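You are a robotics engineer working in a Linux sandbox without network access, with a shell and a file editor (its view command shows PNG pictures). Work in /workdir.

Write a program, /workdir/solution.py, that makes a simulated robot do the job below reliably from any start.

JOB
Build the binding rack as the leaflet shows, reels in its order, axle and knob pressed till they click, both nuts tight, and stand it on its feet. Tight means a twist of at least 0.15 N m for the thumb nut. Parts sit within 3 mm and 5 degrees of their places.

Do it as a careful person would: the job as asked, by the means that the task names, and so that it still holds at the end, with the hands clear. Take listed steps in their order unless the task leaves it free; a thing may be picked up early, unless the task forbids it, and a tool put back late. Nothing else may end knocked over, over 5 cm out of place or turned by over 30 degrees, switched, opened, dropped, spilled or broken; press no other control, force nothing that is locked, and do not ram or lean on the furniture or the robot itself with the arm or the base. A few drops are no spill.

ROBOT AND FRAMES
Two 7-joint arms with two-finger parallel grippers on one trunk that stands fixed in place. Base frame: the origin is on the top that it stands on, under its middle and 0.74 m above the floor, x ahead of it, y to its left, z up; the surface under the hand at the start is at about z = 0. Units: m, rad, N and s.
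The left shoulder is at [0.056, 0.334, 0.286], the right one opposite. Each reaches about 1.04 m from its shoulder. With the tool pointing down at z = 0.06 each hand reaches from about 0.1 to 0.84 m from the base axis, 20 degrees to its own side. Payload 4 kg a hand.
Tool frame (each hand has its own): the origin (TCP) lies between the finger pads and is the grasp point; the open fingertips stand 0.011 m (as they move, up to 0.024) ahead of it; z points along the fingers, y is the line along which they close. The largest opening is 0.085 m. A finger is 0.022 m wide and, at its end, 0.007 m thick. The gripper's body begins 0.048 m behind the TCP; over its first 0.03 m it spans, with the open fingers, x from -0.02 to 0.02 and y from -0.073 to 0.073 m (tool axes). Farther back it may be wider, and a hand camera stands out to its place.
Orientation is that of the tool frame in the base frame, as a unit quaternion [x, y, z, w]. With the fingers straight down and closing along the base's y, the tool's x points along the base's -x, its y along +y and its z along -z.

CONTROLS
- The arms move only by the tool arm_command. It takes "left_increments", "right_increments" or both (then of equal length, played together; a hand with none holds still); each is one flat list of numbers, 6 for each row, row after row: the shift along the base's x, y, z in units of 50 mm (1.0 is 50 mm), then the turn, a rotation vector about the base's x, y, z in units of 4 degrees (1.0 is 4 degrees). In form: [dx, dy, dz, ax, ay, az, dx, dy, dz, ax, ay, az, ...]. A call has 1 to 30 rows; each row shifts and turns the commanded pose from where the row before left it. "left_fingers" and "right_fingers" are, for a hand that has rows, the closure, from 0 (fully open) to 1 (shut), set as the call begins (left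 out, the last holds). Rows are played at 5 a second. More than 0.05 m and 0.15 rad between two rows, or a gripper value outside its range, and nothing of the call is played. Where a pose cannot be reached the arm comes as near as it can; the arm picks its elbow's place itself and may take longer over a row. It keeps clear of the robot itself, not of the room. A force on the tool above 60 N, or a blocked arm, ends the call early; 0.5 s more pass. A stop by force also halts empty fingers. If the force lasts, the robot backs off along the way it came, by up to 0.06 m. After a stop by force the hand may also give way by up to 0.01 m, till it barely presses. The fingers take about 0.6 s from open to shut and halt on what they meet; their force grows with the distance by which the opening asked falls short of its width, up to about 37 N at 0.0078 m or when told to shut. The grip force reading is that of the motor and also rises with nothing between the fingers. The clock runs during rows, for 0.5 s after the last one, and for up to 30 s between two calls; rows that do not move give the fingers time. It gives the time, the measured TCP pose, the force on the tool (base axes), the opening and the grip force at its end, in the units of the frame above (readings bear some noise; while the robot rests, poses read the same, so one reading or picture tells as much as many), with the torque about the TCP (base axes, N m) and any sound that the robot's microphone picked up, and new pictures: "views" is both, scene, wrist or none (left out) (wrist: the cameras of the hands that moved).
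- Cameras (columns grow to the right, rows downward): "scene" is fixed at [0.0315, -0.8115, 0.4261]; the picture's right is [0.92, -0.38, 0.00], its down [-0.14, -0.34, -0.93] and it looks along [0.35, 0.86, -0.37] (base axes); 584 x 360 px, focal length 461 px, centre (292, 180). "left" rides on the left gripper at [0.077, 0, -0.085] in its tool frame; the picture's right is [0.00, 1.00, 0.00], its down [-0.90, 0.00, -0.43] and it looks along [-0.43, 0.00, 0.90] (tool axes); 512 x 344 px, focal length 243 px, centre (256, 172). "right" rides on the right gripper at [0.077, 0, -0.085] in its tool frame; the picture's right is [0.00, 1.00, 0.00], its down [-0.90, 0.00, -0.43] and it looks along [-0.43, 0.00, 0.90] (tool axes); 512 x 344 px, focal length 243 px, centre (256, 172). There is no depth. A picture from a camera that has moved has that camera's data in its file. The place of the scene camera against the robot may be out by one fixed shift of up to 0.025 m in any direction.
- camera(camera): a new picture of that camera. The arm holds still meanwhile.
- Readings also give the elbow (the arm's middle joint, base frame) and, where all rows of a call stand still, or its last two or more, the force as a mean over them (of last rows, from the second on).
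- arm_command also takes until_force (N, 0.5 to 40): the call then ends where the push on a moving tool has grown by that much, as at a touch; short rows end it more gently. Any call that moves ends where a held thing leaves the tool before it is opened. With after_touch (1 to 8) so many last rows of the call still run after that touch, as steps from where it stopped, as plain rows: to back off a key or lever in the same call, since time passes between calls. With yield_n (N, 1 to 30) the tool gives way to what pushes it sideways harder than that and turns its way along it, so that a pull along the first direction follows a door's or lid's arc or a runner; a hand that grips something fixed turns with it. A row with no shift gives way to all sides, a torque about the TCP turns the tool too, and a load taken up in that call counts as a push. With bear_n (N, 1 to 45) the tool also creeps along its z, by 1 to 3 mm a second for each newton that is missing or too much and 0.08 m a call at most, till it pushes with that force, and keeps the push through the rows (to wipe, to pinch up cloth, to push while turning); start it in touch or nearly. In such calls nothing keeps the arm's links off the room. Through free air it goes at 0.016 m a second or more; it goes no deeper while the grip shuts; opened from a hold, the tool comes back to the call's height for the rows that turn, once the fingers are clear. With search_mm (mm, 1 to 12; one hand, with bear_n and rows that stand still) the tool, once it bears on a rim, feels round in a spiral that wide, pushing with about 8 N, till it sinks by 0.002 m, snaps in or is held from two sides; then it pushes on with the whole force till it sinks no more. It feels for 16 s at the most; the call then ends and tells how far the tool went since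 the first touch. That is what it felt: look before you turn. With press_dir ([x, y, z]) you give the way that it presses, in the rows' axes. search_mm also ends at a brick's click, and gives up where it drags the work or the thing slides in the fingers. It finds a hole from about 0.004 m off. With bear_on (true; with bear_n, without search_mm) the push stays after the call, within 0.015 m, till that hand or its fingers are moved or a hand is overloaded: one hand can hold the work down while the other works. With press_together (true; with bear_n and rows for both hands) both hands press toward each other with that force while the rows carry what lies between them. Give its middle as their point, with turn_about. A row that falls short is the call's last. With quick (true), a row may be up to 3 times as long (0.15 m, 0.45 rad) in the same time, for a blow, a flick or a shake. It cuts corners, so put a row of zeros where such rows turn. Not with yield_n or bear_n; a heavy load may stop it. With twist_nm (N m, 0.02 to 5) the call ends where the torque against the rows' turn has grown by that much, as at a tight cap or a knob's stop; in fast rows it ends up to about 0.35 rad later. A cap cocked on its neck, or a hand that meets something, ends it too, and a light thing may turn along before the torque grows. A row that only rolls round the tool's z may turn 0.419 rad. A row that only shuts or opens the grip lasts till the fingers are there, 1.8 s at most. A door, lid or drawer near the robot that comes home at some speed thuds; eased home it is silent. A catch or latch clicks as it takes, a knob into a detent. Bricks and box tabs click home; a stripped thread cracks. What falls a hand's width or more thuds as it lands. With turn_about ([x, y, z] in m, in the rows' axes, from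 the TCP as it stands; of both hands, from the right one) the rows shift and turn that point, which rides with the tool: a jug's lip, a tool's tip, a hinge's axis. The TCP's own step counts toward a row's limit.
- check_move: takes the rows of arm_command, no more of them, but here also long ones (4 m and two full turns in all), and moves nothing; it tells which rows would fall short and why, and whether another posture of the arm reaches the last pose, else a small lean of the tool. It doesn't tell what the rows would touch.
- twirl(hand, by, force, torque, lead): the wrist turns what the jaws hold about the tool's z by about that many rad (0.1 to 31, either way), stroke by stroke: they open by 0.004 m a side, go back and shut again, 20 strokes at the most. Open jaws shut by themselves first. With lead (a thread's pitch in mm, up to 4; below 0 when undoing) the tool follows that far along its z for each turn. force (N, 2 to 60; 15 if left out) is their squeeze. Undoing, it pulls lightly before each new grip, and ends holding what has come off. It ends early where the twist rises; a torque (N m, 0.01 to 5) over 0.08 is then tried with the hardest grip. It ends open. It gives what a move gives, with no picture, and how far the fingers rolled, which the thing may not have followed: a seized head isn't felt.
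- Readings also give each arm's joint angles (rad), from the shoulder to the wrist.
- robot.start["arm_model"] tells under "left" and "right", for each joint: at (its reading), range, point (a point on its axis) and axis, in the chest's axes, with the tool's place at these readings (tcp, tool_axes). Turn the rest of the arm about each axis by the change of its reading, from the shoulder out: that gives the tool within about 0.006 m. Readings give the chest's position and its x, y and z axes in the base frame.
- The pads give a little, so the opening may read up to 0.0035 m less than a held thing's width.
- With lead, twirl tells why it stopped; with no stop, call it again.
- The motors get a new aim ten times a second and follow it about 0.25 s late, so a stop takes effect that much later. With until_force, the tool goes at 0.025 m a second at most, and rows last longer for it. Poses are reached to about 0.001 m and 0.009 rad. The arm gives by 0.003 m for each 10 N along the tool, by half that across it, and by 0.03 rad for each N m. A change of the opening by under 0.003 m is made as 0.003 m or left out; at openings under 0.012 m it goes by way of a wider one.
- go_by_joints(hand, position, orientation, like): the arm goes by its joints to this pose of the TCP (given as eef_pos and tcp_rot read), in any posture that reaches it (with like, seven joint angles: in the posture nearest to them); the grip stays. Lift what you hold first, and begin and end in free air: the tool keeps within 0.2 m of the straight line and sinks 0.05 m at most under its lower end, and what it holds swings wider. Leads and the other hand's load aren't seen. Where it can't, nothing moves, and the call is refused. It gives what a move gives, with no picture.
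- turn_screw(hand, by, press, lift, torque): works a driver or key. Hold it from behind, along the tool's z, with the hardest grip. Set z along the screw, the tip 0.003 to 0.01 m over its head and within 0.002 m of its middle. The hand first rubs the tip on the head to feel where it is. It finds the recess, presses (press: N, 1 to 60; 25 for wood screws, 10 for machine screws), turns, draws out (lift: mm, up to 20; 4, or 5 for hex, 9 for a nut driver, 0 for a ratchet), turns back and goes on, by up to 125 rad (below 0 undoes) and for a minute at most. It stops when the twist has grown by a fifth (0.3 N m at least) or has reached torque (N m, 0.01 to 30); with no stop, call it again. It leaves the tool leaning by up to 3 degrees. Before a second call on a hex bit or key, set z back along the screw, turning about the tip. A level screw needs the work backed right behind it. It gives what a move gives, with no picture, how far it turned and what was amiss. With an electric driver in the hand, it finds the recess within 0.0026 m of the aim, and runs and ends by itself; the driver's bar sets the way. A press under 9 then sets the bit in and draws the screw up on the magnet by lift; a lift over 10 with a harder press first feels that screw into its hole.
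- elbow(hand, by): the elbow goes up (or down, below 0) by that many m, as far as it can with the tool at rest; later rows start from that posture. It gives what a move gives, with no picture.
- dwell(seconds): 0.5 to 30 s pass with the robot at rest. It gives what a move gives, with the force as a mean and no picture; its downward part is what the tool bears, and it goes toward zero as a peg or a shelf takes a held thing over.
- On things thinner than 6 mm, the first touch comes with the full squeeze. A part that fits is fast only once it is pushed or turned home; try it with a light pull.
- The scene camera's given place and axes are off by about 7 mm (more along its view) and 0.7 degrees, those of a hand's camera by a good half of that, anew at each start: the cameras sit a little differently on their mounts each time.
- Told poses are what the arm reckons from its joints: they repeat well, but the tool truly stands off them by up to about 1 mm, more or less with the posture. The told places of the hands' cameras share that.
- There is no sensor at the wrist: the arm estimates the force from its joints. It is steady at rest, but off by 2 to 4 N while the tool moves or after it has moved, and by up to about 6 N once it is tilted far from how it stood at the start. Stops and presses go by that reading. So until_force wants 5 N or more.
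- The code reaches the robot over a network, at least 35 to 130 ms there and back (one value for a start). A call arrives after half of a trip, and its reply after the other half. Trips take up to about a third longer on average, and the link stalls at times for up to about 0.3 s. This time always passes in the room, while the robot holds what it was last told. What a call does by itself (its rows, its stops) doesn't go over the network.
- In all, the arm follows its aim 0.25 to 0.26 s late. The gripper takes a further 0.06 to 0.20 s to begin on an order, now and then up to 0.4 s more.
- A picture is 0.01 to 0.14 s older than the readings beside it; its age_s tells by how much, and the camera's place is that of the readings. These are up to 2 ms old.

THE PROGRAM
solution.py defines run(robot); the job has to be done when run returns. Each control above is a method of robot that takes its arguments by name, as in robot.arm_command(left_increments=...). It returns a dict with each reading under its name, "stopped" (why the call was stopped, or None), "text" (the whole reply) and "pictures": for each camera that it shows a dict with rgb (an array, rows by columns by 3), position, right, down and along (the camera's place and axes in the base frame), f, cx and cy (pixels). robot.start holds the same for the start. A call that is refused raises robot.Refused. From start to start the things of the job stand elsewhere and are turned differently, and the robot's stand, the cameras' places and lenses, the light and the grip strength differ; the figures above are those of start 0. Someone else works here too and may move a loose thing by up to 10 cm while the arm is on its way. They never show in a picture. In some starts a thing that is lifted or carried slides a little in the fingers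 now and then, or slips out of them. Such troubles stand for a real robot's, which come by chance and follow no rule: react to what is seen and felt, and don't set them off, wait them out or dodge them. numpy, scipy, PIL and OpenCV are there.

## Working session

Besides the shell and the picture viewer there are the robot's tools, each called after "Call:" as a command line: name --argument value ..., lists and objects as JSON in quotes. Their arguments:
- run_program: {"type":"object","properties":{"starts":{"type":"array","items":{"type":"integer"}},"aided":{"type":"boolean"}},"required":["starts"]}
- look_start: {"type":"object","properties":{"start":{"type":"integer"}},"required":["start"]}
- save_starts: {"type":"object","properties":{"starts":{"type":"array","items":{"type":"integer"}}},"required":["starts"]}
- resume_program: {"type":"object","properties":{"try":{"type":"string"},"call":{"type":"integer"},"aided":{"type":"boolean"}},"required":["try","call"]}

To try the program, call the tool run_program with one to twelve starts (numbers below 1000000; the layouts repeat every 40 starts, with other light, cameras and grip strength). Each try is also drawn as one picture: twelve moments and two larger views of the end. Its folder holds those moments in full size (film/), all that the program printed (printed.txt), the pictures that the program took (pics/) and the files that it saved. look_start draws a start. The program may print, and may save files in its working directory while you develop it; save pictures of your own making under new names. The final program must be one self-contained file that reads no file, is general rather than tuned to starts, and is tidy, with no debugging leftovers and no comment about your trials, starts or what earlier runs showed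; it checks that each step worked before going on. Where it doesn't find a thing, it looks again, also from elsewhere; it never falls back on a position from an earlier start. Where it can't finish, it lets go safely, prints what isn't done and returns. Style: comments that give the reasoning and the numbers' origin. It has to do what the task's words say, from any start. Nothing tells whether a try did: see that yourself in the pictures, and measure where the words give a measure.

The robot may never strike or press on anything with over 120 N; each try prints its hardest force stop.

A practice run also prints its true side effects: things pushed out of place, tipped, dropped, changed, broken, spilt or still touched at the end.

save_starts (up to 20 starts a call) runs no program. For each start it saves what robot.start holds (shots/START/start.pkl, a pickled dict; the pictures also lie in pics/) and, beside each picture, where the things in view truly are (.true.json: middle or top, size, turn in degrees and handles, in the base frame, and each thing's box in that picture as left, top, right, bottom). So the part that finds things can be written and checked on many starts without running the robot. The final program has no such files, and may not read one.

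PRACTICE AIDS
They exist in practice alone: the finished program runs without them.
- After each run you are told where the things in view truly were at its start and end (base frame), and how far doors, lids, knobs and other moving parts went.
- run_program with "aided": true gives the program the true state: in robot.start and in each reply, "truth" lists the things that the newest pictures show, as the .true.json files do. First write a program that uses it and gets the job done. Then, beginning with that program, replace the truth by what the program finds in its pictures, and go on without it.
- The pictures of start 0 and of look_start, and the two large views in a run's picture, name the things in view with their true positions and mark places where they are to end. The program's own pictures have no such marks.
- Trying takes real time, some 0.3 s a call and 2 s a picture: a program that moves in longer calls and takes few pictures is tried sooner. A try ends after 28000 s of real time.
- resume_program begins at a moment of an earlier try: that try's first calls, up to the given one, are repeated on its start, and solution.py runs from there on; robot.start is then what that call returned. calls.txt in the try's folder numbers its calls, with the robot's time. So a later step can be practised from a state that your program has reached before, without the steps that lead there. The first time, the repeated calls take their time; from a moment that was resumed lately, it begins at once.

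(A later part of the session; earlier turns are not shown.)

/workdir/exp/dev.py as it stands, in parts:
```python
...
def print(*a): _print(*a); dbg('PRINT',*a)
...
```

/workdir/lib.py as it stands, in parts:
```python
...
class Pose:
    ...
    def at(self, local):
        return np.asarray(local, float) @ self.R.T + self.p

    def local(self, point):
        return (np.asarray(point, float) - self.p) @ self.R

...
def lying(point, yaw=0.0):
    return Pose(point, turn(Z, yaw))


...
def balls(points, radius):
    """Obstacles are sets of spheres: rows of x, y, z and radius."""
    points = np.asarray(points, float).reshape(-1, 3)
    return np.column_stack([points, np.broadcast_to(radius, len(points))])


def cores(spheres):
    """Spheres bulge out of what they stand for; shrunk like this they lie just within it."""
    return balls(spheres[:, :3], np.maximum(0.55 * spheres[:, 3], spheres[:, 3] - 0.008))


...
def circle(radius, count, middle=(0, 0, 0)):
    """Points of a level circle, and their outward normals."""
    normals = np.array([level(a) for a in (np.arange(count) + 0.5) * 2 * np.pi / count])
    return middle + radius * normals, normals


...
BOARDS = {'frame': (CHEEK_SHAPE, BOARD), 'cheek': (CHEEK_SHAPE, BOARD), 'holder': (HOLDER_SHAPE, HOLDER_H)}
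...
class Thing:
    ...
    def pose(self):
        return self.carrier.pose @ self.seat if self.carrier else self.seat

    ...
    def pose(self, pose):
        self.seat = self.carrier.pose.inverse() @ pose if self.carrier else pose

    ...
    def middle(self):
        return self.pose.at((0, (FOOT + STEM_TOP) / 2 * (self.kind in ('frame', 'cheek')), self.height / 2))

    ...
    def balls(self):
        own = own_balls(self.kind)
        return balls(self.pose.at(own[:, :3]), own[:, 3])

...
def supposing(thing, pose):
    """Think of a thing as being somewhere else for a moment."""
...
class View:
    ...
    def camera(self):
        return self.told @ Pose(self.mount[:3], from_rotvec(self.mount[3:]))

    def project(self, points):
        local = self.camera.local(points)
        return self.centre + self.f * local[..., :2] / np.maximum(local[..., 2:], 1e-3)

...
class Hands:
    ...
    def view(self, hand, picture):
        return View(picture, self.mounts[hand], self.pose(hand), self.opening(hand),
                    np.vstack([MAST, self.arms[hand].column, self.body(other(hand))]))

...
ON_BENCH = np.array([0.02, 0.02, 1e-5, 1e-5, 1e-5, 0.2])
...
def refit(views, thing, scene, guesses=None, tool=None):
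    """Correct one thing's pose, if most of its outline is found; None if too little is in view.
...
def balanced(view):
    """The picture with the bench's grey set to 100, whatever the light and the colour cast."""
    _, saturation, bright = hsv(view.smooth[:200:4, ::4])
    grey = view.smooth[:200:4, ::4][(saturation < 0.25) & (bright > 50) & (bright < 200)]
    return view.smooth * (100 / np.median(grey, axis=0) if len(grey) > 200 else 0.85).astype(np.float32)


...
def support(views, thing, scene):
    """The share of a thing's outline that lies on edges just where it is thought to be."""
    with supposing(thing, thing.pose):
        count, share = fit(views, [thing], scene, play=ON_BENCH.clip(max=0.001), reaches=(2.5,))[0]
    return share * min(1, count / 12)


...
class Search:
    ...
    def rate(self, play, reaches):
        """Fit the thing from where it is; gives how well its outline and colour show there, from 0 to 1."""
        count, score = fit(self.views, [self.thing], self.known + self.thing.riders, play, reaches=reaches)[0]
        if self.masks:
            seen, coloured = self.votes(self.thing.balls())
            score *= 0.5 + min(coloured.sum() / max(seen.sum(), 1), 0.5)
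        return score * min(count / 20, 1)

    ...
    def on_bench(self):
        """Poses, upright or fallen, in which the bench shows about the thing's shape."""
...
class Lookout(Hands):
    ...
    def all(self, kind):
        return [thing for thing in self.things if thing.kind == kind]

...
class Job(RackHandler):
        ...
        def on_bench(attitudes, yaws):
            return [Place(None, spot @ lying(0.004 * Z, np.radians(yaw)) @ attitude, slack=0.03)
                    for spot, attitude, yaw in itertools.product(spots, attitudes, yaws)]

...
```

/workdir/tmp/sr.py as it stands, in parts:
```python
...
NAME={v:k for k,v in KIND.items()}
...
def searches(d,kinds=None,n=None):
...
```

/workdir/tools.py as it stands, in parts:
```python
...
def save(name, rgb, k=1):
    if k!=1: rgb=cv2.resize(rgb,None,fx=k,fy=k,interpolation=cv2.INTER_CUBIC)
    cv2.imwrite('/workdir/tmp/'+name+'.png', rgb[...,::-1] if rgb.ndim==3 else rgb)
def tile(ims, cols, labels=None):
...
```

View /workdir/tmp/a.png

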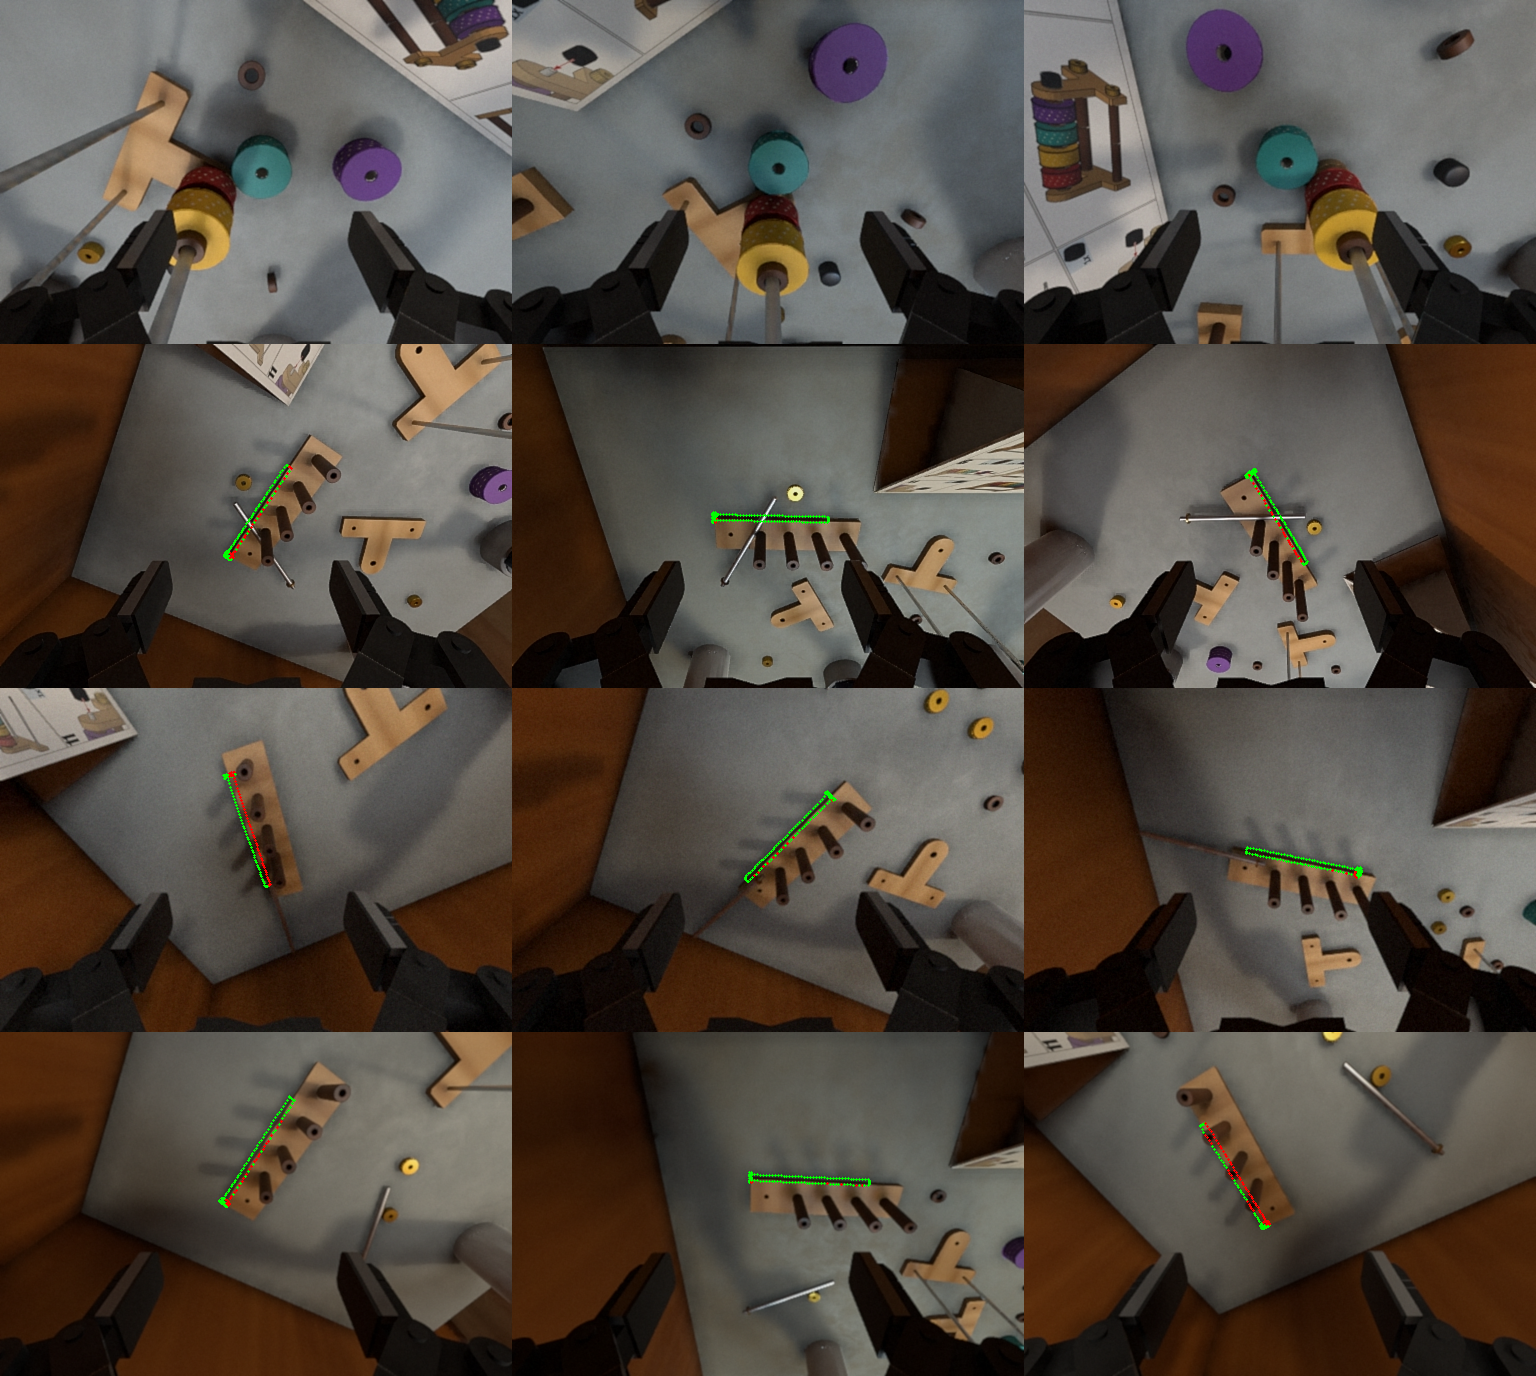

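```bash
cd /workdir && cat > tmp/w1.py <<'E'
from sr import *
S=next(searches('runs/029_start5',n=407))
t=S.thing
for p in S.on_bench()+[lying([0.336,-0.143,0])]:
    with supposing(t,p):
        sc=S.rate(ON_BENCH,(4,3,2))
        own=t.balls(); cl=cores(S.cloud)
        apart=(np.linalg.norm(own[:,None,:3]-cl[:,:3],axis=2)-own[:,3:]-cl[:,3])
        print(p.p,t.middle,sc,apart.min(),cl[apart.min(0).argmin()])
for k in S.known: print(k.name,k.pose.p)
E
./py tmp/w1.py; grep -n "truth\|reel" runs/029_start5/dev.txt | tail -20; cat exp/dev.py
```

```text
[ 0.3353 -0.1422  0.    ] [ 0.336  -0.1427  0.015 ] 0.9 -0.01598325248556268 [ 0.3374 -0.1445  0.0148  0.0033]
[ 0.3307 -0.1396  0.028 ] [ 0.3425 -0.1487  0.028 ] 0.1724137931034483 -0.00879131454861245 [ 0.336  -0.1447  0.0065  0.0033]
[ 0.336 -0.143  0.   ] [ 0.336  -0.1427  0.015 ] 0.9 -0.01598338327431877 [ 0.3374 -0.1445  0.0148  0.0033]
leaflet [ 0.4702 -0.2135 -0.001 ]
yellow reel [ 0.2905 -0.11    0.067 ]
cheek [ 0.1391  0.1576 -0.    ]
red reel [ 0.2905 -0.11    0.027 ]
frame [ 0.2905 -0.11   -0.    ]
purple reel [ 0.3855 -0.2236  0.    ]
holder [ 0.4365  0.2157 -0.    ]
axle [ 0.2905 -0.11    0.002 ]
sleeve [0.4414 0.2624 0.016 ]
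sleeve [0.4362 0.2127 0.016 ]
sleeve [0.4311 0.163  0.016 ]
sleeve [0.426  0.1132 0.016 ]
spacer [ 0.2905 -0.11    0.017 ]
spacer [ 0.4026 -0.0928 -0.    ]
spacer [ 0.2905 -0.11    0.097 ]
spacer [ 0.3312 -0.1403  0.0115]
spacer [ 0.2905 -0.11    0.057 ]
nut [ 0.2889  0.2311 -0.    ]
nut [ 0.1284 -0.0251 -0.    ]
knob [ 0.1681 -0.1249  0.    ]
1096:    OFF v864 binding reel [0.336, -0.143, 0.015] tilt 0 nearest red reel [-46.  33.  27.]  lost
1097:    OFF v864 binding reel [0.385, -0.232, 0.015] tilt 0 nearest purple reel [1. 8. 0.]  lost
1101:    OFF v867 binding reel [0.336, -0.143, 0.015] tilt 0 nearest red reel [-45.  33.  27.]  lost
1102:    OFF v867 binding reel [0.385, -0.232, 0.015] tilt 0 nearest purple reel [1. 8. 0.]  lost
1105:    OFF v870 binding reel [0.336, -0.143, 0.015] tilt 0 nearest red reel [-45.  33.  27.]  lost
1106:    OFF v870 binding reel [0.385, -0.232, 0.015] tilt 0 nearest purple reel [1. 8. 0.]  lost
1109:    OFF v873 binding reel [0.336, -0.143, 0.015] tilt 0 nearest red reel [-45.  33.  27.]  lost
1110:    OFF v873 binding reel [0.385, -0.232, 0.015] tilt 0 nearest purple reel [1. 8. 0.]  lost
1113:    OFF v876 binding reel [0.336, -0.143, 0.015] tilt 0 nearest red reel [-45.  33.  27.]  lost
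1114:    OFF v876 binding reel [0.385, -0.232, 0.015] tilt 0 nearest purple reel [1. 8. 0.]  lost
1118:    OFF v880 binding reel [0.336, -0.143, 0.015] tilt 0 nearest red reel [-45.  33.  27.]  lost
1119:    OFF v880 binding reel [0.385, -0.232, 0.015] tilt 0 nearest purple reel [1. 8. 0.]  lost
1122:    OFF v883 binding reel [0.336, -0.143, 0.015] tilt 0 nearest red reel [-45.  33.  27.]  lost
1123:    OFF v883 binding reel [0.385, -0.232, 0.015] tilt 0 nearest purple reel [1. 8. 0.]  lost
1126:    OFF v886 binding reel [0.336, -0.143, 0.015] tilt 0 nearest red reel [-45.  33.  27.]  lost
1127:    OFF v886 binding reel [0.385, -0.232, 0.015] tilt 0 nearest purple reel [1. 8. 0.]  lost
1130:    OFF v889 binding reel [0.336, -0.143, 0.015] tilt 0 nearest red reel [-45.  33.  27.]  lost
1131:    OFF v889 binding reel [0.385, -0.232, 0.015] tilt 0 nearest purple reel [1. 8. 0.]  lost
1133:PRINT Mishap: the teal reel is nowhere to be seen
1134:PRINT Stopped: that did not get better with more tries. Not done: reel, spacer, reel, spacer, sleeve, sleeve, sleeve, sleeve, cheek, nut, nut, knob, standing the rack up


# ---- development harness
import pickle as _pk, time as _tm
np.set_printoptions(precision=4, suppress=True, linewidth=170)
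_LOG=open('dev.txt','w'); _NV=[0]; _N=[0]; _T0=_tm.time()
_print=print
def dbg(*a): _print(*a,file=_LOG,flush=True)
_call=Hands.call
def _call2(self,control,**k):
    _N[0]+=1
    try: st=_call(self,control,**k)
    except Exception as e: dbg(_N[0],'REFUSED',control,e); raise
    h=k.get('hand') or ('left' if 'left_increments' in k else 'right'); o=self.reading
    ex=[l[:150] for l in o['text'].split('\n') if not l.startswith(('left_','right_','chest','t:','left joints','right joints'))]
    n=len(k.get(h+'_increments',[]))//6
    ex=[e for e in ex if e]
    if n==1 and len(k)==1 and not ex: return st
    dbg(' ',_N[0],'t%.0f'%o['t'],'r%.0f'%(_tm.time()-_T0),control[:5],h[0],n or '',{a:(round(b,2) if isinstance(b,float) else b) for a,b in k.items() if a not in('hand','position','orientation','like') and 'incr' not in a} or '',np.array(o[h+'_eef_pos']),'F',np.array(o[h+'_ft_force']),'w',o[h+'_gripper_width'],('dq %.2f'%np.abs(np.array(k['like'])-self.joints(h)).max()) if 'like' in k else '',ex or '')
    return st
Hands.call=_call2
_K={'frame':'rack frame','spacer':'spacer ring','reel':'binding reel','sleeve':'rail sleeve','cheek':'end cheek','axle':'reel axle','nut':'thumb nut','knob':'axle knob','holder':'rail holder'}
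def _mid(t): return t.pose.at((0,-0.033,0.1075)) if t.kind=='frame' else t.middle
_vinit=View.__init__
def _vinit2(self,picture,mount,tool,opening,parts):
    _vinit(self,picture,mount,tool,opening,parts)
    import sys; f=sys._getframe(1); st=[]
    while f and len(st)<5: st.append(f.f_code.co_name); f=f.f_back
    hand=sys._getframe(1).f_locals.get('hand'); H=sys._getframe(1).f_locals.get('self')
    things=[(t.kind,t.name,t.pose.p,t.pose.R,t.lost) for t in getattr(H,'things',[])]
    self.n=_N[0]
    for tr in (getattr(getattr(H,'robot',None),'_truth',None) or []) if things else []:
        c=[t for t in H.things if _K.get(t.kind)==tr['name'] and t.kind!='holder']
        if c:
            e,t=min(((_mid(t)-tr['centre'],t) for t in c),key=lambda x:np.linalg.norm(x[0]))
            if np.linalg.norm(e)>(0.004 if t in H.held.values() else 0.008): dbg('    OFF v%d'%_N[0],tr['name'],tr['centre'],'tilt',tr['tilt'],'nearest',t.name,(e*1000).round(0),'held' if t in H.held.values() else '','lost' if any(t.lost for t in c) else '')
    _VIEWS=open('views_%02d.pkl'%(_NV[0]//50),'ab'); _NV[0]+=1
    _pk.dump(dict(n=_N[0],hand=hand,corner=getattr(H,'corner',None),carriers=[t.carrier and H.things.index(t.carrier) for t in getattr(H,'things',[])],stack=st,picture=picture,mount=mount.copy(),p=tool.p,R=tool.R,opening=opening,parts=parts,things=things,truth=getattr(getattr(H,'robot',None),'_truth',None)),_VIEWS); _VIEWS.close()
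View.__init__=_vinit2
class _Robot:
    def __init__(s,r): s._r=r; s._truth=r.start.get('truth')
    def __getattr__(s,a): return getattr(s._r,a)
    def camera(s,**k):
        _N[0]+=1; o=s._r.camera(**k); s._truth=o.get('truth'); return o
    def check_move(s,**k):
        _N[0]+=1; return s._r.check_move(**k)
def _true(H,thing):
    K={'frame':'rack frame','spacer':'spacer ring','reel':'binding reel','sleeve':'rail sleeve','cheek':'end cheek','axle':'reel axle','nut':'thumb nut','knob':'axle knob','holder':'rail holder'}
    m=_mid(thing)
    c=[t for t in getattr(H.robot,'_truth',None) or [] if t['name']==K[thing.kind]]
    if not c: return ''
    t=min(c,key=lambda t:np.linalg.norm(t['centre']-m))
    return 'est-true %s tilt %s'%(((m-t['centre'])*1000).round(1),t.get('tilt'))+(' dyaw %.1f'%np.degrees(wrap(thing.pose.yaw-np.radians(t['yaw']))) if thing.kind in BOARDS else '')
_last=[]
_fit=fit
def fit(*a,**k):
    _last.append(_fit(*a,**k)); return _last[-1]
def _wrap(name,get):
    f=getattr(Lookout,name)
    def g(self,view,x,*a,**k):
        t=get(self,x); p=t.pose; _last.clear(); r='LOST'
        try: r=f(self,view,x,*a,**k); return r
        finally: dbg('   ',name,'v%d'%view.n,t.name,r,' '.join('%d/%.2f'%l[0] for l in _last),'moved',((t.middle-(p@t.pose.inverse()).at(t.middle))*1000).round(1),'turn',np.degrees(to_rotvec(t.pose.R@p.R.T)).round(1),_true(self,t))
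    setattr(Lookout,name,g)
_wrap('measure',lambda s,x:x); _wrap('measure_hold',lambda s,x:s.held[x])
def _trace(cls,name,before=None,after=None):
    f=getattr(cls,name)
    def g(self,*a,**k):
        if before: dbg('==',name,*before(self,*a,**k))
        c=_tm.process_time(); r=f(self,*a,**k)
        if after: dbg('   ',name,'->',*after(self,r,*a,**k),'cpu %.0f'%(_tm.process_time()-c))
        return r
    setattr(cls,name,g)
_trace(Handler,'take',lambda s,t,w:(t.name,t.pose.p,w.hand,'lean %.0f'%np.degrees(w.tag.lean),'side %.0f'%np.degrees(heading(w.poses[-1].R[:,0])),'cost %.2f'%w.cost))
_trace(Handler,'feel_in',lambda s,h,top:('SHORT',s.held[h].name,s.held[h].pose.p,top),lambda s,r,h,top:(r,s.held[h].pose.p))
_trace(Handler,'lower',None,lambda s,r,h,pl:(s.held[h].name,'off seat',((s.held[h].pose.p-pl.pose.p)*1000).round(1)))
_trace(Job,'put_down',lambda s,h:(h,s.held[h].name))
_trace(Lookout,'find',lambda s,t,pl=():(t.name,t.pose.p,len(pl)),lambda s,r,t,pl=():(t.middle,'tilt %.0f'%np.degrees(np.arccos(np.clip(t.pose.R[2,2],-1,1))),'ASKEW' if t.askew else '',t.carrier and t.carrier.name,_true(s,t)))
_SEARCH=open('searches.pkl','wb'); _sight=Search.sightings
def _sight2(s,places):
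    T=s.known+[s.thing]+s.thing.riders; c=_tm.process_time()
    _pk.dump(dict(views=[v.n for v in s.views],low=s.low,high=s.high,things=[(t.kind,t.colour,t.pose.p,t.pose.R,T.index(t.carrier) if t.carrier in T else None) for t in T],k=len(s.known),places=[(c_ and T.index(c_),p.p,p.R) for c_,p in places if c_ is None or c_ in T]),_SEARCH); _SEARCH.flush()
    r=_sight(s,places)
    dbg('    sightings v%d'%s.views[0].n,len(s.views),'size %.2f'%(s.high-s.low).max(),' | '.join('%.2f %s t%.0f%s%s'%(x.score,x.middle.round(3),np.degrees(np.arccos(np.clip(x.seat.R[2,2],-1,1))),' A'*bool(x.askew),' seat'*bool(x.carrier)) for x in r[:4]),'cpu %.0f'%(_tm.process_time()-c))
    return r
Search.sightings=_sight2
_trace(Job,'rescue',lambda s,t:(t.name,t.middle,t.rescues),lambda s,r,t:(r,))
_trace(Handler,'bring',lambda s,h,pl:(h,s.held[h].name,pl.carrier and pl.carrier.name,pl.pose.p,pl.pose.R[:,2].round(1)))
_trace(RackHandler,'reach_round',lambda s,w:(w.hand,'lean %.0f'%np.degrees(w.tag.lean),w.tag.pose.p,'cost %.2f'%w.cost,'route',len(w.poses),'frame',s.frame.pose.p,'yaw %.0f'%np.degrees(s.frame.pose.yaw)))
_trace(Job,'make_room',lambda s,w,th:([t.name for t in th],),lambda s,r,w,th:())
_trace(RackHandler,'wrench',None,lambda s,r,h,n,*a:(r,'turns %.2f'%(n.turned/2/np.pi)))
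_trace(RackHandler,'screw_plans',None,lambda s,r,n:([(round(c,2),h.hand,t[0].tag) for c,h,t in r[:4]],))
def print(*a): _print(*a); dbg('PRINT',*a)
import io as _io, base64 as _b64, zlib as _zl, types as _ty, traceback as _tb
class _P(_pk.Pickler):
    def persistent_id(s,o):
        if isinstance(o,Pose):
            for k,(_,seat) in enumerate(STEPS):
                if o is seat: return 'STEP%d'%k
        if isinstance(o,(type,_ty.FunctionType)) and globals().get(o.__name__) is o and o.__module__==Pose.__module__: return o.__name__
class _U(_pk.Unpickler):
    def persistent_load(s,n): return STEPS[int(n[4:])][1] if n.startswith('STEP') else globals()[n]
def ckpt(job,label='',**extra):
    d={k:v for k,v in job.__dict__.items() if k not in('robot',)}
    d['reading']={k:v for k,v in job.reading.items() if k not in('pictures','truth')}
    with open('ck_%d.pkl'%_N[0],'wb') as f: _P(f).dump((d,extra))
    dbg('## ckpt',_N[0],label)
def _ck(cls,name):
    if not hasattr(cls,name): return
    f=getattr(cls,name)
    def g(self,*a,**k):
        ckpt(self,name+' %d'%self.done); return f(self,*a,**k)
    setattr(cls,name,g)
for _n in ('step','lower','tighten','stand_up','press_home','find_lost_'): _ck(Job,_n)
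_STATE=None
def experiment(job,extra): job.build()
_run=run
def run(robot):
    _pk.dump({k:v for k,v in robot.start.items() if k!='pictures'},open('start.pkl','wb'))
    try:
        if _STATE:
            d,extra=_U(_io.BytesIO(_zl.decompress(_b64.b64decode(_STATE[1])))).load(); _N[0]=_STATE[0]
            job=Job.__new__(Job); job.__dict__.update(d); job.robot=_Robot(robot)
            if not hasattr(job,'done'):
                job.done=len(job.frame.riders); job.fast=set(job.frame.riders[:1]); job.way_out=dict.fromkeys(HANDS)
                for k,r in enumerate(job.frame.riders): r.seat=STEPS[k][1]
            for t in job.things: t.__dict__.setdefault('turned',0.0); t.__dict__.setdefault('askew',False); t.__dict__.setdefault('mishaps',0); t.__dict__.setdefault('rescues',0)
            job.__dict__.setdefault('cleared',set())
            experiment(job,extra)
        else: _run(_Robot(robot))
    except Exception: dbg(_tb.format_exc(limit=-3)); print('EXC',_tb.format_exc().splitlines()[-1])
    finally: dbg('real %.0f s, cpu %.0f s'%(_tm.time()-_T0,_tm.process_time()))
```

```bash
cd /workdir && for f in runs/0*_start*/dev.txt; do if ! grep -q "#### " $f; then grep -H "slipped out" $f | cut -c1-120; fi; done | head -40; cat > tmp/w2.py <<'E'
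from sr import *
import collections
C=collections.Counter()
for d in sorted(glob.glob('runs/029_*')):
  n=0
  for S in searches(d):
    n+=1
    if n>14: break
    size=(S.high-S.low).max()
    tr=[x for v in S.views for x in (v.rec['truth'] or [])]
    for k in S.known:
        if k.carrier or k.kind=='leaflet' or not((k.middle[:2]>S.low)&(k.middle[:2]<S.high)).all(): continue
        m=lambda: k.pose.at((0,-0.033,0.1075)) if k.kind=='frame' else k.middle
        e=lambda: min([np.linalg.norm(m()-x['centre'])*1000 for x in tr if x['name']==NAME.get(k.kind)],default=-1)
        e0=e(); sup=support(S.views,k,S.known); r=refit(S.views,k,S.known); e1=e()
        C[round(size,1),r,e0<4]+=1
        if (r is False) or e0>4 or e1>3: print(d[9:],S.n,'size %.2f'%size,k.name,k.middle.round(3),r,'sup %.2f e %.0f -> %.0f'%(sup,e0,e1),flush=True)
print(sorted(C.items(),key=str))
E
timeout 550 ./py tmp/w2.py
```

```text
runs/017_start3/dev.txt:    raise Slipped(f'the {thing.name} slipped out of the {hand} hand')
runs/017_start3/dev.txt:<run_path>.Slipped: the yellow reel slipped out of the left hand
runs/017_start4/dev.txt:    raise Slipped(f'the {thing.name} slipped out of the {hand} hand')
runs/017_start4/dev.txt:<run_path>.Slipped: the spacer slipped out of the left hand
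runs/025_start3/dev.txt:PRINT Mishap: the red reel slipped out of the left hand
runs/025_start3/dev.txt:PRINT Mishap: the spacer slipped out of the left hand
runs/025_start3/dev.txt:PRINT Mishap: the cheek slipped out of the left hand
runs/025_start4/dev.txt:PRINT Mishap: the spacer slipped out of the left hand
runs/025_start4/dev.txt:PRINT Mishap: the purple reel slipped out of the left hand
runs/026_start7/dev.txt:PRINT Mishap: the sleeve slipped out of the left hand
runs/026_start8/dev.txt:PRINT Mishap: the sleeve slipped out of the left hand
runs/026_start8/dev.txt:PRINT Mishap: the nut slipped out of the left hand
runs/026_start8/dev.txt:PRINT Mishap: the nut slipped out of the left hand
start16 382 size 0.34 nut [0.345 0.163 0.007] False sup 0.49 e -1 -> -1
start25 154 size 0.34 cheek [0.311 0.179 0.007] False sup 0.15 e 46 -> 46
start25 374 size 0.34 cheek [0.311 0.179 0.007] False sup 0.08 e 73 -> 73
start5 153 size 0.34 purple reel [ 0.385 -0.232  0.015] True sup 0.27 e 8 -> 1
start5 275 size 0.34 frame [ 0.292 -0.077  0.007] True sup 0.56 e 5 -> 1
start5 275 size 0.34 purple reel [ 0.385 -0.233  0.015] True sup 0.24 e 8 -> 1
start5 342 size 0.34 purple reel [ 0.386 -0.233  0.015] True sup 0.19 e 8 -> 1
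start5 397 size 0.34 purple reel [ 0.386 -0.233  0.015] True sup 0.17 e 8 -> 1
start5 397 size 0.34 spacer [ 0.332 -0.145  0.012] False sup 0.36 e 56 -> 56
start5 407 size 0.18 purple reel [ 0.385 -0.232  0.015] True sup 0.16 e 8 -> 0
start5 407 size 0.18 spacer [ 0.332 -0.145  0.012] False sup 0.13 e 56 -> 56
start5 417 size 0.80 purple reel [ 0.385 -0.232  0.015] True sup 0.28 e 8 -> 0
start5 417 size 0.80 spacer [ 0.332 -0.145  0.012] False sup 0.23 e 56 -> 56
start5 426 size 1.17 purple reel [ 0.385 -0.232  0.015] True sup 0.13 e 8 -> 0
start5 426 size 1.17 spacer [ 0.332 -0.145  0.012] False sup 0.32 e 56 -> 56
start5 452 size 0.34 purple reel [ 0.385 -0.232  0.015] True sup 0.17 e 8 -> 1
start5 452 size 0.34 spacer [ 0.334 -0.144  0.012] True sup 0.38 e 56 -> 56
start5 462 size 0.18 purple reel [ 0.385 -0.232  0.015] True sup 0.13 e 8 -> 0
start5 462 size 0.18 spacer [ 0.332 -0.145  0.012] False sup 0.28 e 56 -> 56
start5 473 size 0.80 purple reel [ 0.385 -0.233  0.015] True sup 0.21 e 8 -> 1
start5 473 size 0.80 spacer [ 0.332 -0.145  0.012] False sup 0.37 e 56 -> 56
start5 482 size 0.18 spacer [ 0.332 -0.145  0.012] False sup 0.13 e 56 -> 56
start5 493 size 1.17 purple reel [ 0.385 -0.232  0.015] True sup 0.17 e 8 -> 0
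start5 493 size 1.17 spacer [ 0.332 -0.145  0.012] False sup 0.24 e 56 -> 56
start5 493 size 1.17 nut [0.289 0.231 0.006] True sup 0.98 e 302 -> 302
[((np.float64(0.2), False, np.False_), 3), ((np.float64(0.2), True, np.False_), 2), ((np.float64(0.2), True, np.True_), 10), ((np.float64(0.3), False, True), 1), ((np.float64(0.3), False, np.False_), 3), ((np.float64(0.3), True, True), 260), ((np.float64(0.3), True, np.False_), 7), ((np.float64(0.8), False, np.False_), 2), ((np.float64(0.8), True, np.False_), 2), ((np.float64(0.8), True, np.True_), 55), ((np.float64(1.2), False, np.False_), 2), ((np.float64(1.2), True, np.False_), 3), ((np.float64(1.2), True, np.True_), 42)]
```

```bash
cd /workdir && cp -r src src_old4 && cat > tmp/w3.py <<'E'
from sr import *
def mask(S,view):
    rgb=balanced(view).clip(8,255)
    d=np.abs(np.log(rgb/cv2.medianBlur(rgb.astype(np.uint8),21))).max(2)
    m=(d>0.12).astype(np.uint8)
    cov=np.zeros_like(m)
    def paint(sp):
        depth=view.camera.local(sp[:,:3])[:,2]
        for (x,y),r,z in zip(view.project(sp[:,:3]),sp[:,3],depth):
            if z>0.05: cv2.circle(cov,(round(x),round(y)),round(view.f*r/z)+2,1,-1)
    B=[t for t in S.known if t.kind in BOARDS]
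    paint(S.cloud[S.cloud[:,2]<0.0085])
    for t in B: cv2.fillPoly(cov,[view.project(t.pose.at(BOARDS[t.kind][0]+t.height*Z)).round().astype(np.int32)],0)
    paint(S.cloud[S.cloud[:,2]>=0.0085])
    im=view.rgb.copy(); im[(m>0)&(cov==0)]=(0,255,0); im[(m>0)&(cov>0)]=(255,0,0)
    return im
ims=[]
for s in (13,17,18,19,21,25,27):
    L=list(searches('runs/029_start%d'%s,['axle']))
    print(s,[(S.n,S.true and (S.true['centre'],S.true['tilt'])) for S in L][:12])
    S=L[0]; ims+=[mask(S,v) for v in S.views[:3]]
save('a',tile(ims[:12],3)); save('b',tile(ims[12:],3))
E
./py tmp/w3.py
```

```text
13 [(201, ([0.393, 0.23, 0.021], 90)), (210, ([0.393, 0.23, 0.021], 90)), (219, ([0.393, 0.23, 0.021], 90)), (294, ([0.393, 0.23, 0.021], 90)), (303, ([0.393, 0.23, 0.021], 90))]
17 [(56, ([0.379, -0.215, 0.018], 97)), (65, ([0.379, -0.215, 0.018], 97)), (91, ([0.455, -0.079, 0.007], 91)), (100, ([0.455, -0.079, 0.007], 91)), (146, ([0.28, 0.001, 0.007], 91)), (157, ([0.28, 0.001, 0.007], 91)), (294, ([0.442, -0.183, 0.014], 95)), (303, ([0.442, -0.183, 0.014], 95)), (333, ([0.442, -0.183, 0.014], 95)), (342, ([0.442, -0.183, 0.014], 95)), (351, ([0.442, -0.183, 0.014], 95)), (360, ([0.442, -0.183, 0.014], 95))]
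18 [(48, ([0.508, 0.538, 0.016], 96)), (57, ([0.508, 0.538, 0.016], 96)), (350, ([0.508, 0.538, 0.016], 96)), (359, ([0.508, 0.538, 0.016], 96))]
19 [(47, ([0.252, 0.425, 0.007], 91)), (56, ([0.252, 0.425, 0.007], 91)), (300, ([0.251, 0.425, 0.007], 91)), (309, ([0.251, 0.425, 0.007], 91))]
21 [(46, ([0.472, 0.494, 0.007], 91)), (55, ([0.472, 0.494, 0.007], 91)), (81, ([0.506, 0.425, 0.007], 91)), (90, ([0.506, 0.425, 0.007], 91)), (117, ([0.507, 0.41, 0.007], 91)), (126, ([0.507, 0.41, 0.007], 91)), (151, ([0.508, 0.393, 0.007], 91)), (160, ([0.508, 0.393, 0.007], 91)), (185, ([0.511, 0.375, 0.007], 91)), (194, ([0.511, 0.375, 0.007], 91)), (235, ([0.319, 0.049, 0.007], 91)), (244, ([0.319, 0.049, 0.007], 91))]
25 [(50, ([0.463, 0.317, 0.11], 0)), (59, ([0.463, 0.317, 0.11], 0))]
27 [(46, ([0.422, 0.254, 0.107], 0)), (55, ([0.422, 0.254, 0.107], 0)), (64, ([0.422, 0.254, 0.107], 0)), (73, ([0.422, 0.254, 0.107], 0)), (82, ([0.422, 0.254, 0.107], 0)), (91, ([0.422, 0.254, 0.107], 0)), (102, ([0.422, 0.254, 0.107], 0)), (127, ([0.422, 0.254, 0.107], 0)), (138, ([0.422, 0.254, 0.107], 0)), (155, ([0.422, 0.254, 0.107], 0)), (457, ([0.479, 0.197, 0.026], 86)), (466, ([0.479, 0.197, 0.026], 86))]
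```

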